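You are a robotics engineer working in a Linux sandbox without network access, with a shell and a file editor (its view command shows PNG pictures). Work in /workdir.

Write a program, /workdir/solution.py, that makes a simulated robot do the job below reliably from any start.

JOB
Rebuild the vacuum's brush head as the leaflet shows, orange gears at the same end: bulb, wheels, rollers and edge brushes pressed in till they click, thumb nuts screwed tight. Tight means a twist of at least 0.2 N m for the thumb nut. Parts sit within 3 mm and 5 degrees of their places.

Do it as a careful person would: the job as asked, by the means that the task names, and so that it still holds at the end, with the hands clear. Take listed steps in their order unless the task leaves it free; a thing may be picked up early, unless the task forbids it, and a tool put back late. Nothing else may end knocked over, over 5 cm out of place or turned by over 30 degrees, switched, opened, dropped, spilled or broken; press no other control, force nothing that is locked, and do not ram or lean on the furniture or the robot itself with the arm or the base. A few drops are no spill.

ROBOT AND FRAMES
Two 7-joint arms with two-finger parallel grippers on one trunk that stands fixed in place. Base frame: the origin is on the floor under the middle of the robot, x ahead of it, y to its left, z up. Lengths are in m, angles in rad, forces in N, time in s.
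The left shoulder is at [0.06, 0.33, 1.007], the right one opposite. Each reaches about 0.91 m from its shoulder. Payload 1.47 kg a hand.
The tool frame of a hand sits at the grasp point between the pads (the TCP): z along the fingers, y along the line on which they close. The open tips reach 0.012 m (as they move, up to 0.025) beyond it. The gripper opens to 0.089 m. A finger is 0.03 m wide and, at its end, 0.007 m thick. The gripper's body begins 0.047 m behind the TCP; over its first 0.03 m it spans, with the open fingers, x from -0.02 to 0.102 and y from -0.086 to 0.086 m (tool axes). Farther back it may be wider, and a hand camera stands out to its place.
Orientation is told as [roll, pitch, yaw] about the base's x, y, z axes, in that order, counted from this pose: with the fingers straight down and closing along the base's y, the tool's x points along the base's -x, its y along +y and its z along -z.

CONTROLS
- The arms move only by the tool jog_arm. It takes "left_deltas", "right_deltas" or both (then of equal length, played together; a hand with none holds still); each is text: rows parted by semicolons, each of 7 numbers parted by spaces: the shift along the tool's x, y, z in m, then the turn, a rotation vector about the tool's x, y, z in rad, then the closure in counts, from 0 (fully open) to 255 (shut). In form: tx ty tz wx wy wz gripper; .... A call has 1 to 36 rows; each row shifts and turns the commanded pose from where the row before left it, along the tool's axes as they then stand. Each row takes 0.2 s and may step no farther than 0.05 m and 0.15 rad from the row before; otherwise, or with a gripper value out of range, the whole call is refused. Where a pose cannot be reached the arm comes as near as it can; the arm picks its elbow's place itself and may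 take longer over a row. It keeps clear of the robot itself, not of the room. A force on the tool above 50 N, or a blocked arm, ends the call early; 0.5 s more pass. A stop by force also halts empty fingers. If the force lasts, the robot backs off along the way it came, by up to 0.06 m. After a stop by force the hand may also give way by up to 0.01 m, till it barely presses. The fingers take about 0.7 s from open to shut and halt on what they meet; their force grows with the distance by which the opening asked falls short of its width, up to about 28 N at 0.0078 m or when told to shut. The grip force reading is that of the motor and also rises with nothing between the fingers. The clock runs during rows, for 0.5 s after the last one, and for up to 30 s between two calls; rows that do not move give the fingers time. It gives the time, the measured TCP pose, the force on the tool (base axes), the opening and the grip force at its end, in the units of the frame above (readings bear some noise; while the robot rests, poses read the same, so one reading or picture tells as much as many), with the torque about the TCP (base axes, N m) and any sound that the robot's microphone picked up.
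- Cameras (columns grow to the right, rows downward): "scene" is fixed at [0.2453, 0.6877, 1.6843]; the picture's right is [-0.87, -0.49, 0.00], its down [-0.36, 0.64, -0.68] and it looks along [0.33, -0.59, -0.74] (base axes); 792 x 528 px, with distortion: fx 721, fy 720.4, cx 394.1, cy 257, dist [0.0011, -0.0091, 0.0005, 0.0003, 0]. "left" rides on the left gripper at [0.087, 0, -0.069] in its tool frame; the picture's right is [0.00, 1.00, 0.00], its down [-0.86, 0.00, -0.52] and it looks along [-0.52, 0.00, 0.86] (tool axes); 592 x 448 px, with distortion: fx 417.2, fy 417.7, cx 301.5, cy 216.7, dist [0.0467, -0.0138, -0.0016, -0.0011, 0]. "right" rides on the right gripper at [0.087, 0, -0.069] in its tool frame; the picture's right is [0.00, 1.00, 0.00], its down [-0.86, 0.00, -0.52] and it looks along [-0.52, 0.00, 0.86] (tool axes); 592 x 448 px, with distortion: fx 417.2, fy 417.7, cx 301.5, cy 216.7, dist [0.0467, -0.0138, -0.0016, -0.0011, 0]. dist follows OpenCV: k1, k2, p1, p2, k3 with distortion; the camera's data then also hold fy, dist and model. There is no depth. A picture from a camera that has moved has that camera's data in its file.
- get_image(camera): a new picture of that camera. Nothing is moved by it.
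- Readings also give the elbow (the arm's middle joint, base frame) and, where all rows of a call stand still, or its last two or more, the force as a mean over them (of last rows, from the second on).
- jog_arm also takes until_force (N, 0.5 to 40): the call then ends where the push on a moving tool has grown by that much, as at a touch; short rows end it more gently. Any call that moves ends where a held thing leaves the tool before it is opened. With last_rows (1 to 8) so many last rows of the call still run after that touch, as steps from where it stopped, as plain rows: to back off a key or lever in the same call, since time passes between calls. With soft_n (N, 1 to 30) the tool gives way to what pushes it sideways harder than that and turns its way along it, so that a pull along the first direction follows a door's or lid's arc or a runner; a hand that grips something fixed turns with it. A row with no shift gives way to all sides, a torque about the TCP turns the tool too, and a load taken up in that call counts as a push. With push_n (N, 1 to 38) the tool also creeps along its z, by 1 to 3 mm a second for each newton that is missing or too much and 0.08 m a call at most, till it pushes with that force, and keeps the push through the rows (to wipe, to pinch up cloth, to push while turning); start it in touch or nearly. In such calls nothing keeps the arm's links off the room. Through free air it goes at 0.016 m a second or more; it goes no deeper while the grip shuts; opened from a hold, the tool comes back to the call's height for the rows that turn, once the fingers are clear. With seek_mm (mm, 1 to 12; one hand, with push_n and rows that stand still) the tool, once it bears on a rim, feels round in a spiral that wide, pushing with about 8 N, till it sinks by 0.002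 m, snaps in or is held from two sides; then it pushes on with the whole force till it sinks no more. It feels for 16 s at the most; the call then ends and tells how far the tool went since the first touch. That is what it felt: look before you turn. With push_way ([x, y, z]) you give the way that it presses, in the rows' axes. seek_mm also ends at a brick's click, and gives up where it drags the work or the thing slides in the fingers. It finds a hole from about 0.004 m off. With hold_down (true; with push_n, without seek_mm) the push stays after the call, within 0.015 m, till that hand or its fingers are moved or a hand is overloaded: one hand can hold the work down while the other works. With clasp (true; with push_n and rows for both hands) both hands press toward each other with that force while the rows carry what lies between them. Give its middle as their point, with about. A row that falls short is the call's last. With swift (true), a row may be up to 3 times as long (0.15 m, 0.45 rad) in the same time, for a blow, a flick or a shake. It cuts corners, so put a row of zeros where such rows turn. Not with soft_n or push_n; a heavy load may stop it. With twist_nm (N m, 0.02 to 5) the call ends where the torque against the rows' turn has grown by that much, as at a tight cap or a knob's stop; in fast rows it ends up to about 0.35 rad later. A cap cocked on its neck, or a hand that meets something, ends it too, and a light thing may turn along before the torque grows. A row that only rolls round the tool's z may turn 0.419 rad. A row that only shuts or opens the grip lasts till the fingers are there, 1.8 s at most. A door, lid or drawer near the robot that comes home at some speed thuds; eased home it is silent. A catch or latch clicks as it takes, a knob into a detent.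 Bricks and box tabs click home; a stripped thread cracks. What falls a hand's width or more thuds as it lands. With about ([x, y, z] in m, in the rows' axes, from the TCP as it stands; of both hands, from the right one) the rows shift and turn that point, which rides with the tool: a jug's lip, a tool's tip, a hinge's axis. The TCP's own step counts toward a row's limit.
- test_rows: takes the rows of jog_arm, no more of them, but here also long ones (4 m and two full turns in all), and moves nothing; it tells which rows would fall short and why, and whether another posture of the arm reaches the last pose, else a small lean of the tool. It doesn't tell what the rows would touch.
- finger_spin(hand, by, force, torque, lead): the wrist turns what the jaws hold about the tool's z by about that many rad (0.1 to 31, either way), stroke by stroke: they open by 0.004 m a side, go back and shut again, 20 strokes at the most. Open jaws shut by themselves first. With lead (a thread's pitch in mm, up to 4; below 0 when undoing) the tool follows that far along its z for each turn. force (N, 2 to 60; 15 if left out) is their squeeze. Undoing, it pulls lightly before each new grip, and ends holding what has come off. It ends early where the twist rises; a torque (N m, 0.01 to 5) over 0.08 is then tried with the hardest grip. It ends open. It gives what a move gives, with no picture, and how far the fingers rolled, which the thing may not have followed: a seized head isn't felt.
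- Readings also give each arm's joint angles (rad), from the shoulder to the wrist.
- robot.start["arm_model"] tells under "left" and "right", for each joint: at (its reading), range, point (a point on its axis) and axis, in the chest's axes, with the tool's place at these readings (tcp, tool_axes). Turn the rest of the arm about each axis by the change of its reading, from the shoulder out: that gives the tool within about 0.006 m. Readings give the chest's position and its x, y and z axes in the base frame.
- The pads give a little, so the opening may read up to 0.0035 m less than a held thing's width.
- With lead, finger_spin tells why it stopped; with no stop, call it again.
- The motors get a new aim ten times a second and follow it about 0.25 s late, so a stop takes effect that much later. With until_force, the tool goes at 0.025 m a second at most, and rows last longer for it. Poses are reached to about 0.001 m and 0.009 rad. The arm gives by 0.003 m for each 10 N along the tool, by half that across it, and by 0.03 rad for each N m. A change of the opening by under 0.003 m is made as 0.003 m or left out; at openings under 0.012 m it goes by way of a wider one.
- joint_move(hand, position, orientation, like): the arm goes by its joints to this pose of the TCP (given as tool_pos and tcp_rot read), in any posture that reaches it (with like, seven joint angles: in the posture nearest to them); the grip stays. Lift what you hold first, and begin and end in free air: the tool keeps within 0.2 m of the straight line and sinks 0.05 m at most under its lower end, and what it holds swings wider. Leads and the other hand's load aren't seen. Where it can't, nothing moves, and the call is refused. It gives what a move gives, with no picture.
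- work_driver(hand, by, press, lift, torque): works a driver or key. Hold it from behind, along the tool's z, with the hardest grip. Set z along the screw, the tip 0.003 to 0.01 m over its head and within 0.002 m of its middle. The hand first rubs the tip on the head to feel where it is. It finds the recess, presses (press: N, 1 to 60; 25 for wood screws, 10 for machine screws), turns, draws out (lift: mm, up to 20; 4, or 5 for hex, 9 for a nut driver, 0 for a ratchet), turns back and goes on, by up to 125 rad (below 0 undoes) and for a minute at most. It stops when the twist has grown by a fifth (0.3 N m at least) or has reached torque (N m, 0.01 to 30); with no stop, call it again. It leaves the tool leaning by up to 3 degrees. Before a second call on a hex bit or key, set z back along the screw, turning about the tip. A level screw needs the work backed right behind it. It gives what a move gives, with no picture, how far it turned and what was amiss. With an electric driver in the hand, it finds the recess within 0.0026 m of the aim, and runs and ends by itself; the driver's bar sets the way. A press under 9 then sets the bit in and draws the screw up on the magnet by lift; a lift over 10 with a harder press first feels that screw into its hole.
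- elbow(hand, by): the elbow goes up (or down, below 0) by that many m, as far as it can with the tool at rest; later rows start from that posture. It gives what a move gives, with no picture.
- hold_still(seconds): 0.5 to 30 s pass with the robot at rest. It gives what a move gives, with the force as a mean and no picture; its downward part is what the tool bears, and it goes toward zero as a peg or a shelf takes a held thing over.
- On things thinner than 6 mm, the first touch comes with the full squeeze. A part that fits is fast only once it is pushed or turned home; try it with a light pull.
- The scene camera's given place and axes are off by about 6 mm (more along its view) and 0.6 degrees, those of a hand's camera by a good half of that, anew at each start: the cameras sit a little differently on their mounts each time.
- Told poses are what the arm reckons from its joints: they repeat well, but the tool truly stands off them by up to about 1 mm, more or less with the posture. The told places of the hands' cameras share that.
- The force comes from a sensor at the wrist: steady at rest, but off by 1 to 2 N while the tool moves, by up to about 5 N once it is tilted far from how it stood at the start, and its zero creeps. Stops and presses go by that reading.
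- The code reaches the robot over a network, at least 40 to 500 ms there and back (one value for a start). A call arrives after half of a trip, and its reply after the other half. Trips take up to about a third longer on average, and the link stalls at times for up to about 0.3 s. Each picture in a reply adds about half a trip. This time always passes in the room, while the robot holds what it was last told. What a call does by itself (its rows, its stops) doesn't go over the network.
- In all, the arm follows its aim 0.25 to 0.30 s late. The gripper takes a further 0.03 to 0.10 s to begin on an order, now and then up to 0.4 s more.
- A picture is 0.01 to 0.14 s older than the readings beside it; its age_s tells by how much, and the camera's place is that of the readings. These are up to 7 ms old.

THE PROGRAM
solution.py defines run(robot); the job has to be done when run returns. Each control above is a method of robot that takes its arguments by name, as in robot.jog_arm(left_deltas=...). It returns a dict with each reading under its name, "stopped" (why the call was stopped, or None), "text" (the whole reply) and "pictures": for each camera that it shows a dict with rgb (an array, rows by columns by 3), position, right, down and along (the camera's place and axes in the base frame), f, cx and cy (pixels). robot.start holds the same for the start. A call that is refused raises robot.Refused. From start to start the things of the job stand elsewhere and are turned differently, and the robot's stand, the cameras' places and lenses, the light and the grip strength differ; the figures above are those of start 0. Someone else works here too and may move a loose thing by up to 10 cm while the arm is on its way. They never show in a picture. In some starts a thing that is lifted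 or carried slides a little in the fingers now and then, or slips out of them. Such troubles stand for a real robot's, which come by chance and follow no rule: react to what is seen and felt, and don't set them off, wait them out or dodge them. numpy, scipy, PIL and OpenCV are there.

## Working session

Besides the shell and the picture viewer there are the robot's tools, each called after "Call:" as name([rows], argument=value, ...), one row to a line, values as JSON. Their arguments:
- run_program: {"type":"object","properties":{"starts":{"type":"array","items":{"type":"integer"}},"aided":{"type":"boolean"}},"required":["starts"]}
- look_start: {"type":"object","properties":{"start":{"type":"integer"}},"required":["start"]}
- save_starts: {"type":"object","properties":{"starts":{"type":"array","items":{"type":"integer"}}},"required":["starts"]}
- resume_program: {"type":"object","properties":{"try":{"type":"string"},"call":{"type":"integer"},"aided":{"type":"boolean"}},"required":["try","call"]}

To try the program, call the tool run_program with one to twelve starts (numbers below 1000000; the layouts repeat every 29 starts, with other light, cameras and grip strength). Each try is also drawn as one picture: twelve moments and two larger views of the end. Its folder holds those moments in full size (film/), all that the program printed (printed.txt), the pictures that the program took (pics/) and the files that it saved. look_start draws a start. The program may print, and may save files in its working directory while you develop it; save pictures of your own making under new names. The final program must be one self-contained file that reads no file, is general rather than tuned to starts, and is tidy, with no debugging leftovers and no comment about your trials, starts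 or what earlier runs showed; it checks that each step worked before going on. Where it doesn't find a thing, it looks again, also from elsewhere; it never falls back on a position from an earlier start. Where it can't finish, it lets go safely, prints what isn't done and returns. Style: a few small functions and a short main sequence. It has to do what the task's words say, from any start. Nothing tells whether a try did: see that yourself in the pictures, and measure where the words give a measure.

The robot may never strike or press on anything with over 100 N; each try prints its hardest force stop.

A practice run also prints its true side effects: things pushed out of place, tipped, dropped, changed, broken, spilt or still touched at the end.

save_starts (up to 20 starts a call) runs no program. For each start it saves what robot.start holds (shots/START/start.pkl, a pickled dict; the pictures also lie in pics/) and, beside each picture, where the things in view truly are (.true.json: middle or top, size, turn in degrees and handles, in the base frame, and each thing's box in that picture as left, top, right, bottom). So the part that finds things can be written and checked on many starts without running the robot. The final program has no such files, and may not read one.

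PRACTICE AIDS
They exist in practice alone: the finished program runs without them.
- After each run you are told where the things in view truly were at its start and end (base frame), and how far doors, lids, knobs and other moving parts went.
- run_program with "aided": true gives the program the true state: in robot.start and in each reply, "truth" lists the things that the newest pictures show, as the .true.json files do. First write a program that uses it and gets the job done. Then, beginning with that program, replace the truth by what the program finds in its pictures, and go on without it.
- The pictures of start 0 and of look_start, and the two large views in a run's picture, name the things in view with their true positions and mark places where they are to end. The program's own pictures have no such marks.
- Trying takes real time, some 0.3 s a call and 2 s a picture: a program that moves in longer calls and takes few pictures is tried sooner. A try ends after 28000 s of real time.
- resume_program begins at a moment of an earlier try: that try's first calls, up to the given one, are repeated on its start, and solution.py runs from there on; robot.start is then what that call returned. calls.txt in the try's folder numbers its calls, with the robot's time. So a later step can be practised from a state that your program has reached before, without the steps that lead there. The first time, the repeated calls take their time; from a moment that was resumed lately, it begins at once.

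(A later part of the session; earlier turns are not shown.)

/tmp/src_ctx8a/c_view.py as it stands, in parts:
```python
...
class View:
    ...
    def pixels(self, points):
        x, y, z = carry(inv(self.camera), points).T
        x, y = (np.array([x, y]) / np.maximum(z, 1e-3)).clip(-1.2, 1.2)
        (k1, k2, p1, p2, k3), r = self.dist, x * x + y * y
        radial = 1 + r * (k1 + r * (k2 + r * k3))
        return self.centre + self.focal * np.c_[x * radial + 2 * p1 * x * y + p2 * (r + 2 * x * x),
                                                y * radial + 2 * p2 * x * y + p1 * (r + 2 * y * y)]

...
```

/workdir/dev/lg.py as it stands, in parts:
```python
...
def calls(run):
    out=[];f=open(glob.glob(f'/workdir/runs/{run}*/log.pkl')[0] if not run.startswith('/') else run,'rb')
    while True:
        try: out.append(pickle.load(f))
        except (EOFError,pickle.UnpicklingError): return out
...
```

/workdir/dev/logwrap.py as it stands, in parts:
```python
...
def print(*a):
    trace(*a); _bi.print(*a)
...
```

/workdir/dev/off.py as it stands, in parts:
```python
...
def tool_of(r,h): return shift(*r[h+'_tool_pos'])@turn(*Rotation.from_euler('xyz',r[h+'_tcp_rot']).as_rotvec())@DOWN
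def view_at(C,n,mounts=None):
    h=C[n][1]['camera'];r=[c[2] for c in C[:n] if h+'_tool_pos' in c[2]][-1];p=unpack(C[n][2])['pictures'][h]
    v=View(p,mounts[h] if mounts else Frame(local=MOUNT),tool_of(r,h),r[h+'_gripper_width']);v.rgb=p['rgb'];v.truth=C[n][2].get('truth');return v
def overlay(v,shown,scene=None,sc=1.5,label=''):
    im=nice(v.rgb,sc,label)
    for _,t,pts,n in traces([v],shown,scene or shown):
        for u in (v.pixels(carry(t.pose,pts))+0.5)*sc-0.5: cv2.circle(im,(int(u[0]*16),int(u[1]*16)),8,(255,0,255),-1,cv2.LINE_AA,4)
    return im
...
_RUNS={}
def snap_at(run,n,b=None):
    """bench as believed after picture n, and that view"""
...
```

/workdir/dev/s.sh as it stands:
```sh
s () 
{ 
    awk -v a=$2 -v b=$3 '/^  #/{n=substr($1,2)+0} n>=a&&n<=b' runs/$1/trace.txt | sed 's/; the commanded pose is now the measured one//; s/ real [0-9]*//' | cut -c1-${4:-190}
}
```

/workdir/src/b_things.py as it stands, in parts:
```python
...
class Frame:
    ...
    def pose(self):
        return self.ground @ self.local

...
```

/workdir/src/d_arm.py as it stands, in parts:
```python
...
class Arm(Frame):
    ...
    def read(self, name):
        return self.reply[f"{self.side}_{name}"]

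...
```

```bash
cd /workdir; source dev/s.sh; for r in 203 204; do sed -n '/DROP/,$p' runs/021_start$r/trace.txt | grep -v "slide \|^  #\|^Not done\|match " | cut -c1-170; echo; done; sed -n '/DROP bear/,$p' runs/021_start202/trace.txt | grep -v "slide \|^  #\|^Not done\|match " | cut -c1-170
```

```text
DROP squeegee [599.7, -334.9, 870.9, 0.0, 0.0, -62.1]
--- state 106 dropped
Mishap: the squeegee slipped out of the fingers.
    rummage squeegee 3 views span 0.120 -> 0.60 [586.3, -343.0, 759.7, -57.1, -86.8, 92.0]
    rummage squeegee 3 views span 0.012 -> 0.65 [586.0, -342.7, 760.0, 46.9, 80.9, 92.1]
    hunt squeegee on sole tray [-41.3, -92.2, 10.6, 27.5, -102.5, -121.3] true [1.0, -0.3, 2.0] yaw -63.0 tilt 98
    next_move === squeegee right (2, 21, -0.9, (42, 0, 0)) grasp [-46.2, 23.6, 0.0, -89.8, -7.9, 7.9] open [0.037 0.037] SPARE [562.3, 0.0, 200.0, 0.0, 0.0, 0.0]
    confirm squeegee True 0.82 seat 275.6
    locate squeegee local [-42.1, -92.1, 10.7, 28.2, -102.1, -120.9] true [0.6, -1.4, 1.4] yaw -63.0 tilt 98
    held squeegee true [0.8, -1.5, 0.3] yaw -1.0 tilt 179
    held squeegee true [-0.1, 0.2, 0.6] yaw -91.0 tilt 179
    check_hold squeegee slid [-0.1, 0.0, 0.5]
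    held squeegee true [-0.9, -0.6, 0.3] yaw -109.0 tilt 179
    check_hold squeegee slid [-0.1, 0.0, 0.5]
    held squeegee true [-0.6, -0.5, -0.1] yaw -109.0 tilt 180
    check_hold squeegee slid [-0.1, 0.0, 0.5]
    lower squeegee HIGH 7.8
    rub squeegee 0.002 RUBBED 0.6
    lower squeegee HIGH 0.5
    confirm squeegee True 0.66 seat 0.9
    inspect squeegee true [-1.5, 0.1, 1.1] yaw -109.0 tilt 180

DROP lens [628.6, 268.8, 866.2, 0.4, -0.0, -147.2]
--- state 75 dropped
Mishap: the lens slipped out of the fingers.
    rummage lens 3 views span 0.120 -> 0.83 [588.5, 239.5, 752.0, 89.7, 4.2, 4.7]
    rummage lens 3 views span 0.012 -> 0.85 [588.7, 239.2, 752.0, 6.3, -124.1, -125.0]
    hunt lens on table [588.7, 239.2, 2.0, 6.3, -124.1, -125.0] true [0.3, -1.2, -1.0] yaw -174.0 tilt 90
    next_move === lens left (2, 40, -0.5, (40, 0, 0)) grasp [40.0, 23.2, -0.0, -90.0, -0.0, -0.0] open [0.056 0.056] SPARE [562.4, 0.0, 200.0, 0.0, 0.0, 0.0]
    confirm lens True 0.86 seat 239.0
    locate lens local [588.7, 238.9, 1.8, 6.3, -124.2, -125.0] true [0.3, -0.9, -0.8] yaw -174.0 tilt 90
    held lens true [0.0, -0.1, 0.5] yaw 180.0 tilt 0
    held lens true [0.1, -0.9, -0.4] yaw -90.0 tilt 1
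    check_hold lens slid [0.0, -0.0, 0.4]
    held lens true [0.1, -0.0, -0.3] yaw -89.0 tilt 1
    check_hold lens slid [0.0, 0.0, 0.4]
    lower lens HIGH 0.3
    confirm lens True 0.69 seat 0.4
    inspect lens true [0.2, -0.9, -0.7] yaw -89.0 tilt 0
--- state 150 rear wheel
    next_move === rear wheel left (0, 13.6, 8, (0, 0, 0)) grasp [0.0, 0.0, 32.9, -0.0, -0.0, -90.0] open [0.03 0.03] 
    confirm rear wheel True 0.66 seat 416.0
    locate rear wheel local [77.5, -124.9, 28.9, -0.0, -0.0, 0.1] true [1.1, -0.9, 0.6] yaw -90.0 tilt 11
DROP rear wheel [623.4, 12.5, 866.3, -0.2, -0.3, 120.4]
--- state 160 dropped
Mishap: the rear wheel slipped out of the fingers.
    rummage rear wheel 3 views span 0.120 -> 0.40 [528.5, 137.1, 784.9, 52.7, 57.8, -70.2]
    rummage rear wheel 3 views span 0.012 -> 0.73 [516.6, 149.2, 768.1, 75.1, -38.2, 94.8]
    hunt rear wheel on shell [-88.9, -60.0, 17.4, -101.8, -7.1, -141.3] true [-0.6, -1.2, -1.1] yaw 91.0 tilt 103
    next_move === NO PLAN
Mishap: no hand can grip the rear wheel where it lies.
    rummage rear wheel 3 views span 0.120 -> 0.81 [517.8, 142.2, 768.1, -52.5, 57.9, 75.1]
    rummage rear wheel 3 views span 0.012 -> 0.76 [518.0, 141.2, 768.0, -44.5, -65.0, -69.4]
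    hunt rear wheel on shell [-80.9, -58.7, 17.4, -102.5, 6.2, 141.1] true [0.0, -1.2, -1.0] yaw -88.0 tilt 75
    next_move === rear wheel left (1, 44.8, -4, (0, 0, 0)) grasp [-18.7, -2.9, 1.7, -83.8, -57.6, 99.8] open [0.061 0.061] SPARE [727.4, 223.0, 13.2, 82.1, 34.0, -113.2]
    confirm rear wheel True 0.74 seat 234.6
    locate rear wheel local [-81.1, -59.3, 17.4, -102.4, 6.3, 141.0] true [0.1, -1.4, -0.2] yaw -88.0 tilt 75
    held rear wheel true [0.6, -0.2, 0.1] yaw 49.0 tilt 76
    check_hold rear wheel slid [-0.0, 0.0, -0.3]
    lower rear wheel HIGH -0.2
    rummage rear wheel 3 views span 0.120 -> 0.86 [728.9, 224.1, 762.9, 132.2, 13.9, 109.3]
    rummage rear wheel 3 views span 0.012 -> 0.80 [729.1, 223.6, 764.1, 19.3, -67.9, 33.1]
    hunt rear wheel on table [729.1, 223.6, 14.1, 84.7, 24.1, -120.2] true [-0.1, -0.6, -1.1] yaw 46.0 tilt 75
    next_move === rear wheel left (1, 44.8, -4, (0, 0, 0)) grasp [-9.5, 5.6, 15.5, -19.5, -29.7, 5.2] open [0.061 0.061] SPARE [727.4, 223.0, 22.4, 0.0, 0.0, 90.0]
    confirm rear wheel True 0.79 seat 292.5
    locate rear wheel local [729.0, 223.2, 14.1, 84.5, 24.4, -119.7] true [-0.0, -0.2, -1.1] yaw 46.0 tilt 75
    held rear wheel true [-0.7, -0.4, -1.3] yaw -89.0 tilt 24
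    check_hold rear wheel slid [-1.3, 0.0, 0.5]
    lower rear wheel HIGH 2.0
    next_move === rear wheel left (0, 13.6, 8, (0, 0, 0)) grasp [0.0, 11.3, 30.9, -15.7, 15.7, 89.0] open [0.03 0.03] 
    locate rear wheel local [723.3, 222.4, 22.4, 0.0, -0.0, 89.0] true [0.7, -1.4, 0.6] yaw -89.0 tilt 34
    next_move === rear wheel left (0, 13.6, 8, (0, 0, 0)) grasp [0.0, 0.0, 32.9, 0.0, 0.0, 90.0] open [0.03 0.03] 
    locate rear wheel local [723.4, 221.8, 22.4, -0.2, 0.2, 91.4] true [0.6, -0.8, 0.6] yaw -89.0 tilt 34
    held rear wheel true [-0.8, -1.1, 1.9] yaw 90.0 tilt 34
    check_hold rear wheel slid [0.2, -0.0, -4.1]
    held rear wheel true [-1.9, -0.6, -4.2] yaw 90.0 tilt 34
    check_hold rear wheel slid [0.2, 0.0, 1.4]
    lower rear wheel HIGH 0.0
    confirm rear wheel True 0.46 seat 0.2
    inspect rear wheel true [-0.6, -1.2, 0.6] yaw 90.0 tilt 34

DROP bearing block [582.4, 213.7, 871.1, -0.1, -0.0, -89.5]
--- state 189 dropped
Mishap: the bearing block slipped out of the fingers.
    rummage bearing block 3 views span 0.120 -> 0.43 [576.2, 228.7, 762.4, -54.0, -55.4, -74.8]
    rummage bearing block 3 views span 0.012 -> 0.56 [575.9, 229.0, 762.6, -53.1, -55.6, -76.2]
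    hunt bearing block on table [575.9, 229.0, 12.6, -53.1, -55.6, -76.2] true [0.1, -0.0, -0.6] yaw -88.0 tilt 71
    next_move === bearing block left (1, 26.2, 0, (0, 0, 0)) grasp [8.4, -0.0, 23.0, 31.3, -0.0, 177.3] open [0.042 0.042] SPARE [592.7, 214.6, 20.0, 0.0, 0.0, 0.0]
    confirm bearing block True 0.43 seat 332.5
    locate bearing block local [576.1, 228.8, 12.6, -52.1, -56.2, -74.6] true [-0.1, -0.8, -6.6] yaw -85.0 tilt 90
    held bearing block true [-6.3, 0.0, -1.1] yaw 0.0 tilt 20
    check_hold bearing block slid [-0.2, 0.0, 0.2]
    lower bearing block HIGH 2.8
    next_move === bearing block left (1, 26.2, 0, (0, 0, 0)) grasp [0.0, 0.0, 24.5, 0.0, 0.0, 180.0] open [0.042 0.031] 
Mishap: the bearing block is not where it was.
    rummage bearing block 3 views span 0.120 -> 0.65 [575.4, 213.8, 756.8, -1.3, -89.7, 2.8]
    rummage bearing block 3 views span 0.012 -> 0.67 [576.1, 213.7, 756.8, 125.0, -0.4, -127.3]
    hunt bearing block on table [576.1, 213.7, 6.8, -0.3, -89.0, 1.8] true [-1.1, 0.3, -0.8] yaw -46.0 tilt 90
    next_move === bearing block right (1, 26.2, 0, (0, 0, 0)) grasp [21.2, 0.0, 12.3, 0.0, 60.0, 0.0] open [0.042 0.042] SPARE [592.7, 214.6, 20.0, 0.0, 0.0, 0.0]
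    confirm bearing block True 0.46 seat 325.3
    locate bearing block local [572.4, 213.4, 6.7, 0.0, -88.9, 2.1] true [2.6, 0.6, -0.7] yaw 2.0 tilt 90
    held bearing block true [0.7, -0.9, -3.0] yaw 179.0 tilt 1
    check_hold bearing block slid [3.8, 0.0, -0.5]
    lower bearing block HIGH 7.1
    next_move === bearing block left (1, 26.2, 0, (0, 0, 0)) grasp [0.0, 0.0, 24.5, 0.0, 0.0, 0.0] open [0.042 0.031] 
    locate bearing block local [593.8, 228.2, 19.9, -0.3, 0.2, -169.8] true [-0.8, -0.2, 0.1] yaw -172.0 tilt 0
    next_move === bearing block left (0, 12.2, 11.8, (0, 0, 0)) grasp [0.0, 0.0, 36.7, -0.0, -0.0, -90.0] open [0.028 0.017] 
    locate bearing block local [592.3, 227.0, 20.0, 0.1, -0.0, -173.2] true [0.7, 1.0, 0.0] yaw -172.0 tilt 0
    held bearing block true [-1.8, -0.1, -0.3] yaw -90.0 tilt 0
    check_hold bearing block slid [0.3, 0.0, -0.2]
    held bearing block true [-1.8, -0.3, -0.3] yaw -90.0 tilt 0
    check_hold bearing block slid [0.3, 0.0, -0.2]
    lower bearing block HIGH 2.0
    confirm bearing block True 0.51 seat 0.5
    inspect bearing block true [-0.8, -0.4, 0.8] yaw -90.0 tilt 0
```

```bash
cd /workdir; source dev/s.sh; grep -n "match shell\|--- state\|finge\|slide shell" runs/021_start203/trace.txt | tail -32 | cut -c1-260; cat > /tmp/n2.py <<'E'
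exec(open('/workdir/dev/off.py').read())
C=calls(f'/workdir/runs/{sys.argv[1]}/log.pkl');last=None
for n,c in enumerate(C):
    for t in (c[2].get('truth') or []) if c[0]=='get_image' else []:
        if sys.argv[2] in t['name']:
            k=(np.round(np.array(t['centre'])*1e3).tolist(),t['yaw'])
            if k!=last: print(n,k);last=k
E
python3 /tmp/n2.py 021_start203 shell
```

```text
12:    match shell span 0.250 -> 0.70 [698.0, -45.2, -0.4, -0.0, -0.0, -89.2]
92:--- state 33 sole plate
122:    match shell span 0.012 -> 0.67 [699.1, -45.5, -0.0, -0.0, 0.0, -89.7]
131:    match shell span 0.012 -> 0.65 [566.4, -70.4, -0.0, -0.0, 0.0, -90.2]
132:    slide shell [566.4, -70.4, -0.0, -0.0, 0.0, -90.2]
147:    match shell span 0.012 -> 0.67 [565.9, -70.7, -0.1, 0.0, -0.1, -90.3]
159:    match shell span 0.012 -> 0.59 [565.5, -70.4, 0.5, 0.0, -0.1, -90.2]
162:--- state 80 thumb nut
165:    slide shell [565.5, -70.4, 0.5, 0.0, -0.1, -90.2]
180:    match shell span 0.012 -> 0.58 [565.6, -70.3, 0.6, 0.1, -0.0, -90.3]
188:  #93 t294 finge R {'by': 31, 'force': 25, 'torque': 0.3, 'lead': 1.0} [638.3, -121.6, 77.7] [-0.2, 0.2, 19.7] F [-0.2, -0.3, 0.0] T [0.03, -0.04, -0.01] w38.9 f0 q3 -0.46  [('fingers rolled', 20.769), ('strokes', 7)]
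189:  #94 t356 finge R {'by': 31, 'force': 25, 'torque': 0.3, 'lead': 1.0} [637.0, -121.5, 75.6] [0.6, 0.1, 19.2] F [-0.5, -0.3, 0.0] T [0.02, -0.06, -0.01] w38.9 f0 q3 -0.46  [('fingers rolled', 15.708), ('strokes', 6)]
190:  #95 t390 finge R {'by': 31, 'force': 25, 'torque': 0.3, 'lead': 1.0} [637.0, -121.9, 75.3] [0.0, -0.6, -165.3] F [-0.5, -0.6, -0.1] T [0.07, -0.1, -0.01] w39.1 f0  the twist at the wrist rose to the torque asked for [('fingers rolled', 3.176), ('strokes'
193:--- state 97 squeegee
196:    slide shell [565.5, -70.7, 0.7, 0.0, -0.0, -90.3]
211:--- state 106 dropped
212:Mishap: the squeegee slipped out of the fingers.
231:    slide shell [565.5, -70.7, 0.7, 0.0, -0.0, -90.3]
255:    slide shell [565.5, -70.7, 0.7, 0.0, -0.0, -90.3]
261:    match shell span 0.012 -> 0.07 [557.8, -73.5, -0.6, 0.0, 0.0, -90.9]
262:    match shell span 0.130 -> 0.67 [575.8, -53.7, 0.4, 0.1, -0.1, -108.6]
267:    match shell span 0.012 -> 0.64 [575.8, -53.6, -0.1, 0.1, -0.1, -108.6]
284:    match shell span 0.012 -> 0.60 [576.8, -54.2, 0.4, 0.1, -0.1, -109.4]
4 ([698.0, -45.0, 780.0], -89.0)
64 ([566.0, -70.0, 780.0], -90.0)
99 ([576.0, -54.0, 780.0], -108.0)
151 ([576.0, -54.0, 780.0], -109.0)
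```

```bash
cd /workdir; source dev/s.sh; n=$(grep -n "did not get hold" runs/021_start201/trace.txt | cut -d: -f1); sed -n "$((n-7)),$((n+1))p" runs/021_start201/trace.txt | cut -c1-220; n=$(grep -n "NO PLAN" runs/021_start201/trace.txt | head -1| cut -d: -f1); sed -n "$((n)),$((n+6))p" runs/021_start201/trace.txt | cut -c1-220
cat > /tmp/v2.py <<'E'
exec(open('/workdir/dev/off.py').read())
ims=[]
for run,n,k in ('021_start201',165,0),('021_start202',144,1):
    b,v=snap_at(run,n);C=_RUNS[run][0];M={a.side:a.mount for a in b.arms};part=b.parts[k]
    for a in b.arms: a.local=tool_of([c[2] for c in C[:n] if a.side+'_tool_pos' in c[2]][-1],a.side)
    row=[]
    for m in n-1,n:
        v=view_at(C,m,M);u=v.pixels([part.pose[:3,3]])[0];sc=1.6
        row.append(cv2.getRectSubPix(overlay(v,[part],[part],sc),(560,420),tuple(map(float,u*sc))))
    ims.append(np.hstack(row))
cv2.imwrite('/workdir/view/a.png',np.vstack(ims))
E
python3 /tmp/v2.py && echo ok
```

```text
    confirm circuit board True 0.49 seat 246.5
    locate circuit board local [6.4, 21.8, 7.5, -22.9, -122.9, 109.6] true [-0.4, -1.0, 0.8] yaw -112.0 tilt 90
  #115 t432 jog_a L  [634.6, 330.4, 62.6] [-6.6, 0.1, 67.8] F [0.1, -0.1, 0.0] T [0.03, -0.02, 0.01] w53.6 f0 q3 0.68  
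  #116 t435 jog_a L {'until_force': 5} [638.0, 328.8, 29.6] [-6.5, 0.1, 67.8] F [-0.5, -0.3, 1.8] T [0.05, 0.02, 0.01] w54.1 f0 q3 0.62  
  #117 t436 jog_a L  [639.8, 328.8, 31.5] [-7.1, -0.1, 67.4] F [1.0, -1.1, 4.2] T [0.05, -0.07, 0.05] w28.1 f28 q3 0.63  
  #118 t437 jog_a L  [639.7, 328.8, 31.4] [-7.2, -0.1, 67.4] F [0.1, -0.3, -0.3] T [0.03, -0.01, 0.01] w53.6 f0 q3 0.63  
  #119 t439 jog_a L  [635.1, 330.6, 63.1] [-6.7, 0.4, 67.4] F [0.2, -0.3, -0.4] T [0.04, -0.01, 0.01] w53.6 f0 q3 0.68  
Mishap: the fingers did not get hold of the circuit board.
  #120 t441 jog_a L  [634.3, 331.1, 93.9] [-6.7, 0.4, 67.4] F [0.2, -0.3, -0.4] T [0.04, -0.01, 0.01] w53.6 f0 q3 0.72  
    next_move === NO PLAN
  #94 t327 jog_a L  [666.0, 379.9, 45.7] [-0.2, 0.1, 90.0] F [-0.2, -0.3, 0.1] T [0.02, -0.05, 0.0] w0.0 f23 q3 0.58  
  #95 t329 jog_a L {'until_force': 3} [665.6, 380.5, 34.5] [-0.2, 0.1, 90.0] F [-0.1, -0.2, -0.3] T [0.01, -0.04, 0.0] w0.0 f22 q3 0.59 row 1 (left hand): FORCE; the commanded pose now lies on the row's lin 
  #96 t332 jog_a L {'push_n': 4} [652.5, 355.5, 34.4] [-0.4, 0.0, 90.1] F [0.4, 1.0, 4.1] T [0.03, -0.04, 0.03] w0.0 f22 q3 0.60  
  #97 t334 jog_a L  [651.5, 354.0, 62.0] [-0.2, 0.1, 90.1] F [-0.1, -0.5, -0.7] T [0.06, -0.04, -0.01] w0.0 f22 q3 0.62  
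Mishap: no hand can grip the circuit board where it lies.
  #98 t335 jog_a L  [651.2, 354.0, 61.8] [-0.2, 0.1, 90.0] F [0.0, -0.2, -0.4] T [0.02, -0.03, 0.01] w8.1 f0 q3 0.62  
ok
```

View /workdir/view/a.png

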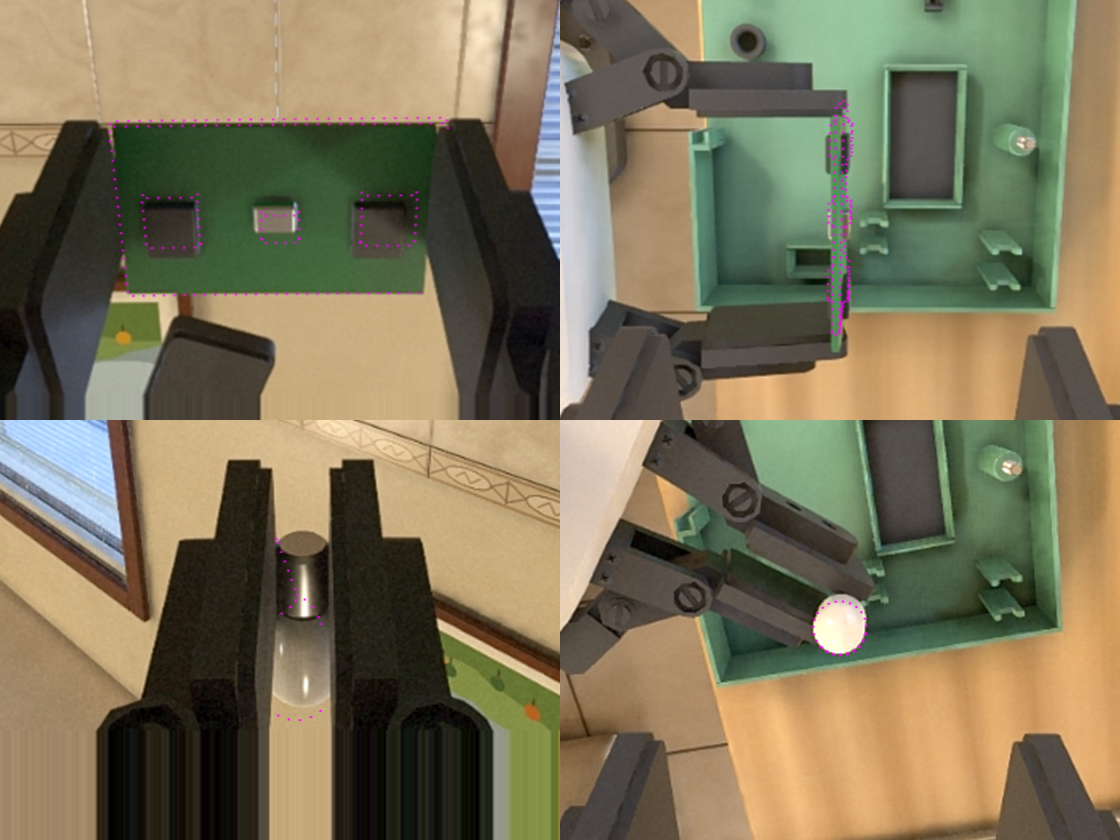

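```bash
cd /workdir; wc -l src/*; cat src/a_geom.py src/b_things.py
```

```text
  233 src/a_geom.py
  146 src/b_things.py
  222 src/c_view.py
  143 src/d_arm.py
  303 src/e_bench.py
  102 src/f_drag.py
  450 src/g_parts.py
 1599 total
import functools
import itertools
from collections import namedtuple

import cv2
import numpy as np
from scipy.spatial import KDTree
from scipy.spatial.transform import Rotation

MM = 1e-3
TABLE = 0.75                                 # height of the table top
DOWN = np.diag([-1.0, 1.0, -1.0, 1.0])       # a hand with its fingers straight down
X, Y, Z = range(3)


class Trouble(Exception):
    """A step did not work out."""


# ---------------------------------------------------------------- poses (4 x 4, metres)

def shift(x=0.0, y=0.0, z=0.0):
    pose = np.eye(4)
    pose[:3, 3] = x, y, z
    return pose


def turn(x=0.0, y=0.0, z=0.0):
    pose = np.eye(4)
    pose[:3, :3] = cv2.Rodrigues(np.array([x, y, z], float))[0]
    return pose


def at(x=0.0, y=0.0, z=0.0, yaw=0.0):
    """A pose from millimetres and degrees."""
    return shift(x * MM, y * MM, z * MM) @ turn(z=np.radians(yaw))


def nudge(pose, step):
    """A pose shifted, and turned about its own origin, along the axes that it is given in."""
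    return shift(*pose[:3, 3] + step[:3]) @ turn(*step[3:]) @ shift(*-pose[:3, 3]) @ pose


def steps(pose):
    return np.r_[pose[:3, 3], Rotation.from_matrix(pose[:3, :3]).as_rotvec()]


def inv(pose):
    return np.linalg.inv(pose)


def carry(pose, points):
    return np.asarray(points) @ pose[:3, :3].T + pose[:3, 3]


def yaw_of(pose):
    return np.arctan2(pose[1, 0], pose[0, 0])


def raised(pose, by):
    return shift(z=by) @ pose


def backed(hand, by):
    return hand @ shift(z=-by)


def attitude_of(pose):
    return shift(*-pose[:3, 3]) @ pose


def apart(a, b):
    """The distance and the angle between two poses."""
    return np.linalg.norm(steps(inv(a) @ b).reshape(2, 3), axis=1)


def wrap(angle):
    return (angle + np.pi) % (2 * np.pi) - np.pi


def unit(vectors):
    return vectors / np.maximum(np.linalg.norm(vectors, axis=-1, keepdims=True), 1e-12)


def best(results):
    """The result with the highest score, which is the first item of each."""
    return max(results, key=lambda result: result[0], default=None)


# ---------------------------------------------------------------- shapes (given in mm)

def box(x, y, z):
    """A box from three ranges; a single number means that far to either side."""
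    return [("box", np.array([(-r, r) if np.isscalar(r) else sorted(r) for r in (x, y, z)]).T * MM)]


def rod(axis, span, radius, centre=(0, 0, 0), rims=True):
    span = (-span, span) if np.isscalar(span) else span
    middle = np.array(centre, float)
    middle[axis] = np.mean(span)
    return [("rod", (axis, middle * MM, radius * MM, np.ptp(span) / 2 * MM, rims))]


def ball(centre, radius):
    return [("ball", (np.array(centre) * MM, radius * MM))]


def pocket(x, y, half_x, half_y, z, wall):
    """Four walls round an opening."""
    return [solid for s in (-1, 1) for solid in
            box((x + s * half_x, x + s * (half_x + wall)), (y - half_y - wall, y + half_y + wall), z)
            + box((x - half_x, x + half_x), (y + s * half_y, y + s * (half_y + wall)), z)]


def forks(x, y, apart, half_y, notch, z):
    """Two notched plates for an axle; z is their foot, the notch's floor and their top."""
    return [solid for px in (x - apart, x + apart) for solid in
            box((px - 1.5, px + 1.5), (y - half_y, y + half_y), z[:2])
            + box((px - 1.5, px + 1.5), (y - half_y, y - notch), z[1:])
            + box((px - 1.5, px + 1.5), (y + notch, y + half_y), z[1:])]


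def spread(length, pitch):
    count = max(int(length / pitch + 0.637), 1)
    return (np.arange(count) + 0.5) / count


class Shape:
    """Boxes, rods and balls: gives points on their outlines and tells what they hide."""

    def __init__(self, solids, pitch=2.0):
        self.pitch = pitch * MM
        self.boxes = np.array([s for kind, s in solids if kind == "box"]).reshape(-1, 2, 3)
        self.rods = [s for kind, s in solids if kind == "rod"]
        self.balls = [s for kind, s in solids if kind == "ball"]
        edges = [np.zeros((0, 6))] + [self.box_edges(*b) for b in self.boxes]
        self.edges = np.vstack(edges + [self.rod_rims(*r[:4]) for r in self.rods if r[4]])
        self.skin = np.unique(np.vstack([self.outline(eye)[:, :3] for eye in np.r_[np.eye(3), 1 - np.eye(3), [[1, 1, -1]]]]), axis=0)
        self.radius, self.low, self.high = np.linalg.norm(self.skin, axis=1).max(), self.skin.min(0), self.skin.max(0)

    def box_edges(self, low, high):
        edges = []
        for axis, a, b in itertools.product(range(3), (low, high), (low, high)):
            along = low[axis] + spread(high[axis] - low[axis], self.pitch) * (high[axis] - low[axis])
            edge = np.zeros((len(along), 6))
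            edge[:, axis], edge[:, axis + 3] = along, 1
            edge[:, (axis + 1) % 3], edge[:, (axis + 2) % 3] = a[(axis + 1) % 3], b[(axis + 2) % 3]
            sides = np.delete(np.eye(3), axis, 0) * 0.05 * MM
            filled = sum(self.holds(edge[:, :3] + s @ sides) * 1 for s in np.array([[1, 1], [1, -1], [-1, 1], [-1, -1]]))
            edges.append(edge[filled % 2 == 1])         # seams within a flat face don't show
        return np.vstack(edges)

    def holds(self, points):
        return ((points[:, None] > self.boxes[:, 0]) & (points[:, None] < self.boxes[:, 1])).all(2).any(1)

    def circle(self, middle, radius, u, v):
        angle = 2 * np.pi * spread(max(2 * np.pi * radius, 8 * self.pitch), self.pitch)[:, None]
        return np.c_[middle + radius * (np.cos(angle) * u + np.sin(angle) * v), np.cos(angle) * v - np.sin(angle) * u]

    def rod_rims(self, axis, middle, radius, half):
        along, u, v = np.roll(np.eye(3), -axis, 0)
        return np.vstack([self.circle(middle + s * half * along, radius, u, v) for s in (-1, 1)])

    def outline(self, eye):
        """Rows of point and tangent on all edges, with the silhouettes seen from eye."""
        lines = [self.edges]
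        for axis, middle, radius, half, _ in self.rods:
            along = np.eye(3)[axis]
            out = (eye - middle) * (1 - along)
            cos = min(radius / max(np.linalg.norm(out), 1e-9), 1)
            line = middle + (2 * spread(2 * half, self.pitch)[:, None] - 1) * half * along
            for side in (-1, 1):
                normal = cos * unit(out) + side * np.sqrt(1 - cos ** 2) * np.cross(along, unit(out))
                lines.append(np.c_[line + radius * normal, np.tile(along, (len(line), 1))])
        for middle, radius in self.balls:
            sight = unit(eye - middle)
            u = unit(np.cross(sight, [0.6, 0.8, 0]))
            lines.append(self.circle(middle, radius, u, np.cross(sight, u)))
        return np.vstack(lines)

    def near(self, points, margin):
        """Which of the points lie within a margin of the shape's bounds."""
        return ((points > self.low - margin) & (points < self.high + margin)).all(1)

    def distance(self, points):
        """How far each point is from the shape (below 0 inside)."""
        beyond = [np.maximum(self.boxes[:, 0] - points[:, None], points[:, None] - self.boxes[:, 1])]
        for axis, middle, radius, half, _ in self.rods:
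            out = np.linalg.norm(np.delete(points - middle, axis, 1), axis=1) - radius
            beyond.append(np.c_[out, np.abs(points - middle)[:, axis] - half, out * 0 - 1][:, None])
        for middle, radius in self.balls:
            beyond.append(np.c_[np.linalg.norm(points - middle, axis=1) - radius, -np.ones((len(points), 2))][:, None])
        beyond = np.hstack(beyond)
        return (np.linalg.norm(np.maximum(beyond, 0), axis=2) + np.minimum(beyond.max(2), 0)).min(1)

    def hides(self, points, eye):
        """Which of the points lie behind the shape, seen from eye."""
        skin, ray = 0.1 * MM, eye - points + 1e-9

        def slab(low, high, start, way):
            a, b = (low - start) / way, (high - start) / way
            return np.minimum(a, b), np.maximum(a, b)

        def round_span(start, way, radius):
            a, b = (way * way).sum(1), (start * way).sum(1)
            gap = b * b - a * ((start * start).sum(1) - radius ** 2)
            root = np.sqrt(np.abs(gap)) * np.sign(gap)
            return (-b - root) / a, (-b + root) / a

        enter, leave = slab(self.boxes[:, 0] + skin, self.boxes[:, 1] - skin, points[:, None], ray[:, None])
        hidden = (np.maximum(enter.max(2), 0) < np.minimum(leave.min(2), 1)).any(1)
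        for axis, middle, radius, half, _ in self.rods:
            across, start = 1 - np.eye(3)[axis], points - middle
            a, b = round_span(start * across, ray * across, radius - skin)
            c, d = slab(skin - half, half - skin, start[:, axis], ray[:, axis])
            hidden |= np.maximum(np.maximum(a, c), 0) < np.minimum(np.minimum(b, d), 1)
        for middle, radius in self.balls:
            a, b = round_span(points - middle, ray, radius - skin)
            hidden |= np.maximum(a, 0) < b
        return hidden


def gap(shape, pose, things, enough=0.0):
    """The least distance from a shape to any of the things, told up to 12 mm, and no further down than enough."""
    least = 0.012
    for thing in things:
        relative = inv(pose) @ thing.pose
        if least < enough or not shape.near(relative[None, :3, 3], thing.shape.radius + least).any():
            continue
        for solid, points in (shape, carry(relative, thing.shape.skin)), (thing.shape, carry(inv(relative), shape.skin)):
            near = points[solid.near(points, least)]
            least = min(solid.distance(near).min(), least) if len(near) else least
    return least


# ---------------------------------------------------------------- the things of the job
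# Millimetres. In the shell, x runs to the gears' end, y to the rear wheels and z up.

def mirrored(half):
    return half(-1) + half(1)


def tray(half_x, half_y):
    return box(half_x, half_y, (0, 4)) + pocket(0, 0, half_x - 3, half_y - 3, (4, 11.3), 3)


SHELL = (box(140, 95, (0, 4.2)) + box(140, (92, 95), (4, 44)) + pocket(-50, 30, 30.8, 1.6, (4, 15), 2.6)
         + pocket(50, 26, 36.3, 19.3, (4, 18), 2.6) + box((13.7, 86.3), (6.7, 45.3), (4, 8)) + rod(Z, (4, 13.6), 8.9, (0, -69, 0))
         + forks(102, -1.1, 7.5, 7.7, 3.25, (4, 22, 31.6))
         + mirrored(lambda s: box((s * 137, s * 140), 95, (4, 44)) + box((s * 46.4, s * 140), (-95, -92), (4, 44))
                    + box((s * 46.4, s * 55), (-87.8, -84.8), (4, 44)) + box((s * 52.2, s * 55), (-95, -84.8), (4, 44))
                    + box((s * 140, s * 144), 93, (6, 19.6)) + pocket(s * 119, -33, 7, 14, (4, 20), 2.6)
                    + forks(s * 115, 67, 9.5, 7.7, 3.25, (4, 39.4, 48.3))
                    + rod(Z, (4, 44), 7.2, (s * 50, 73, 0)) + rod(Z, (44, 59), 3.1, (s * 50, 73, 0))))
DRIVE_TRAY = (tray(125, 165) + pocket(72.5, 10, 30.6, 1.4, (4, 12.4), 2.8) + pocket(47.5, 62, 52, 2, (4, 12.4), 2.8)
              + pocket(38.5, 128.5, 35.3, 18.7, (4, 12.4), 2.8) + rod(Z, (4, 11.4), 8.9, (-17.5, 0, 0))
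              + forks(-22.5, -64.6, 7.5, 7.5, 3.2, (4, 20.5, 26.4))
              + mirrored(lambda s: pocket(65 + s * 27.5, -55, 6.5, 13.5, (4, 12.4), 2.8)
                         + forks(40 + s * 37.5, -124.6, 9.4, 7.6, 3.2, (4, 26.2, 32.6))
                         + box((-93, -77), (s * 114.3, s * 117.3), (4, 24))))
SOLE_TRAY = (tray(152.5, 165) + pocket(0, -72, 61.2, 2.7, (4, 12.2), 2.4)
             + mirrored(lambda s: forks(s * 105, -80, 14.3, 6, 2.8, (4, 13.7, 18.9))
                        + box((s * 76, s * 84), (-25, 141), (4, 12))))
PLATE = (box(140.2, (-95.2, -54.9), (0, 3)) + box(140.2, (-11.1, 41.2), (0, 3)) + box(97.2, (41, 69.8), (0, 3))
         + box(97.2, (76.3, 95.2), (0, 3)) + box(46.8, (41, 95.2), (0, 3)) + pocket(0, 3, 60.8, 2.7, (3, 13), 2.9)
         + mirrored(lambda s: box((s * 110.9, s * 140.2), (-95.2, 41.2), (0, 3)) + box((s * 53.2, s * 97.2), (41, 95.2), (0, 3))
                    + pocket(s * 127, -33.1, 7.1, 15.6, (3, 12.2), 2.9) + forks(s * 75, -75, 14.5, 6.4, 2.8, (3, 10.4, 16.6))))
BOARD = box(30, 1, 18.7) + box(3.5, 3, (-1, 5)) + mirrored(lambda s: box((s * 15, s * 25), 2.8, (-5, 6)))
BULB = rod(Z, (1, 8.8), 7.2, rims=False) + ball((0, 0, 8.8), 7.2) + ball((0, 0, 1), 7.2) + rod(Z, (-16, -5), 5)
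IDLER = rod(X, 5.2, 15.1) + rod(X, 11.8, 2.4)
BLOCK = box(6.1, 13.1, (-20, 10.2)) + mirrored(lambda s: box(6.1, (s * 4.8, s * 13.1), (10.2, 20)))
MOTOR = rod(X, (-35, -27.3), 18.3) + rod(X, (-27.3, 34.6), 18.1) + rod(X, (34.6, 45.4), 2) + rod(X, (45.4, 56), 9.6)
LENS = box(51.2, 1.6, 20)
ROLL = rod(X, (-108, 97.5), 16.2) + rod(X, (97.5, 108.7), 17) + rod(X, 123.5, 3.7)
WHEEL = rod(X, 6.6, 22.4) + rod(X, 7, 12.8) + rod(X, 12.8, 2.5)
NUT = rod(Z, 6, 13) + rod(Z, (5.9, 6.05), 2.6)
ROLLER = rod(X, 11.9, 8.2) + rod(X, 17.8, 1.8, rims=False)
SQUEEGEE = box(59.8, 2, 10.5)
BRUSH = box(5.7, 14.7, (-9.3, 6.3)) + box(3.8, 12.6, (6.3, 9.7))

# Each thing's main colour, as the logarithms of red and of blue over green.
HUES = {"shell": (-0.23, -0.28), "drive tray": (-0.12, 0.17), "sole tray": (0.21, -0.31), "circuit board": (-0.42, -0.33),
        "bulb": (0.06, -0.05), "idler gear": (0.1, -0.14), "bearing block": (0.1, -0.14), "motor": (0.15, -0.2),
        "lens": (0.3, -0.7), "brush roll": (0.36, -0.44), "rear wheel": (0.06, -0.03), "sole plate": (0.11, -0.11),
        "thumb nut": (0.14, -0.16), "front roller": (-0.33, 0.33), "squeegee": (0.94, -0.28), "edge brush": (0.6, -0.68)}


class Frame:
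    """A pose that rides on another frame, or stands by itself. What is loose lies flat on a floor, in any turn."""

    def __init__(self, base=None, local=np.eye(4), loose=False):
        self.base, self.local, self.loose = base, local, loose

    @property
    def ground(self):
        return np.eye(4) if self.base is None else self.base.pose

    @property
    def pose(self):
        return self.ground @ self.local

    def put(self, pose, base):
        self.base = base
        self.local = inv(self.ground) @ pose

    def rides_on(self, frame):
        return self is frame or (self.base is not None and self.base.rides_on(frame))


class Thing(Frame):
    """A frame with a shape, the turns about z that leave it the same, and the attitudes in which it may lie loose."""

    def __init__(self, name, solids, base, local=np.eye(4), turns=(0,), rests=(), loose=False):
        super().__init__(base, local, loose)
        self.name, self.shape, self.rests = name, Shape(solids), [turn(), *rests]
        self.turns = [at(yaw=yaw) for yaw in turns]
        self.sure = 0.5 if len(turns) > 2 else 0.37        # the support from which it counts as seen

    @property
    def points(self):
        return carry(self.pose, self.shape.skin)


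# The fingers close along that axis of the part, on that width, with their tips at that height over the spot.
Grip = namedtuple("Grip", "axis width tips spot", defaults=[(0, 0, 0)])


class Part(Thing):
    """A thing with its seat and the grips that take it there.

    For a part that lies astray there are further grips, the rolls about x that leave it the same,
    and the attitudes in which it stays standing when it is let go.
    """

    def __init__(self, name, solids, base, local, seat, grips, odd_grips=(), rolls=(0,), stands=(turn(),), clicks=False,
                 turns=(0, 180), **options):
        super().__init__(name, solids, base, local, turns, **options)
        self.seat, self.grips, self.odd_grips, self.stands, self.clicks = seat, grips, list(odd_grips), stands, clicks
        self.plan = None                                    # how it was last taken up, and where to
        self.alike = np.array([same @ turn(x=np.radians(roll)) for same in self.turns for roll in rolls])


def parts_in_order(shell, drive, sole):
    """The parts in the order of the leaflet's steps."""
    both, any_angle = (1, -1), range(0, 360, 20)

    def ends(axis, width, tips, x):
        return [Grip(axis, width, tips, (s * x, 0, 0)) for s in both]

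    plate = Part("sole plate", PLATE, sole, at(0, 58, 12.3), Frame(shell, at(z=44)), [Grip(Y, 11.2, 1.5, (0, 3, 3))],
                 turns=[0], stands=(), loose=True)
    return [
        Part("circuit board", BOARD, drive, at(72.5, 10, 23), Frame(shell, at(-50, 30, 23)), [Grip(Y, 6, -5)],
             [Grip(X, 60, -1.5, (0, 0, -8)), *ends(Z, 37.4, -1.5, 29)], turns=[0], stands=()),
        Part("bulb", BULB, drive, at(-17.5, 0, 20.2), Frame(shell, at(0, -69, 20.2)), [Grip(Y, 14.2, -4.5), Grip(Y, 14.2, -2, (0, 0, 4))],
             [Grip(Y, 10, -3, (0, 0, -19))], turns=any_angle, stands=(), clicks=True),
        Part("idler gear", IDLER, drive, at(-22.5, -64.6, 23), Frame(shell, at(102, -1.1, 27.5)), [Grip(Y, 30, -10), Grip(Y, 30, -3)],
             [Grip(X, 10.4, 4)], rolls=any_angle),
        *[Part("bearing block", BLOCK, drive, at(65 + s * 27.5, -55, 24.1), Frame(shell, at(s * 119, -33, 24.2)),
               [Grip(Y, 26.2, 0), Grip(X, 12.2, 11.8)],
               [Grip(axis, width, -1, (0, 0, z)) for axis, width in ((Y, 26.2), (X, 12.2)) for z in (8, -8)]) for s in both],
        Part("motor", MOTOR, drive, at(38.5, 128.5, 22), Frame(shell, at(50, 26, 26)), [Grip(Y, 36.2, -6.5)],
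             ends(Y, 36.2, -4, 18), turns=[0], rolls=any_angle),
        Part("lens", LENS, drive, at(47.5, 62, 24.1), Frame(shell, at(0, -90, 24.2)), [Grip(Y, 3.2, 3)],
             [*ends(Z, 40, -0.5, 40), *ends(Y, 3.2, 0, 35)], rolls=(0, 180), stands=()),
        Part("brush roll", ROLL, drive, at(-85, 0, 27.8, 90), Frame(shell, at(0, -33, 39)), [Grip(Y, 34.5, -11)],
             [Grip(Y, 34.5, -4), *ends(Y, 34.5, -4, 35)], turns=[0], rolls=any_angle),
        *[Part("rear wheel", WHEEL, drive, at(40 + s * 37.5, -124.6, 28.9), Frame(shell, at(s * 115, 67, 42.5)),
               [Grip(X, 13.6, 8)], [Grip(Y, 44.8, -4)], rolls=any_angle, clicks=True) for s in both],
        plate,
        *[Part("thumb nut", NUT, sole, at(z=10.2), Frame(shell, at(s * 50, 73, 54.5)), [Grip(Y, 26, -4.5)],
               [Grip(Y, 26, 0, (0, 0, 2))], turns=any_angle, rolls=(0, 180), loose=True) for s in both],
        *[Part("front roller", ROLLER, sole, at(s * 105, -80, 15.8), Frame(plate, at(s * 75, -75, 12.2)),
               [Grip(Y, 16.4, -7), Grip(Y, 16.4, -2)], rolls=any_angle, clicks=True) for s in both],
        Part("squeegee", SQUEEGEE, sole, at(0, -72, 14.3), Frame(plate, at(0, 3, 13.5)), [Grip(Y, 4, 1.5)],
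             [*ends(Z, 21, -0.9, 42), *ends(Y, 4, 0, 40)], rolls=(0, 180), stands=()),
        *[Part("edge brush", BRUSH, sole, at(z=13.3), Frame(plate, at(s * 127, -33.1, 12.3)),
               [Grip(Y, 29.4, 1), Grip(X, 11.4, 1), Grip(Y, 29.4, 0, (0, 0, 3))], [Grip(X, 11.4, -3), Grip(Z, 19, -3)],
               rests=[turn(y=np.pi / 2)], stands=[turn(y=-0.26)], loose=True, clicks=True) for s in both]]
```

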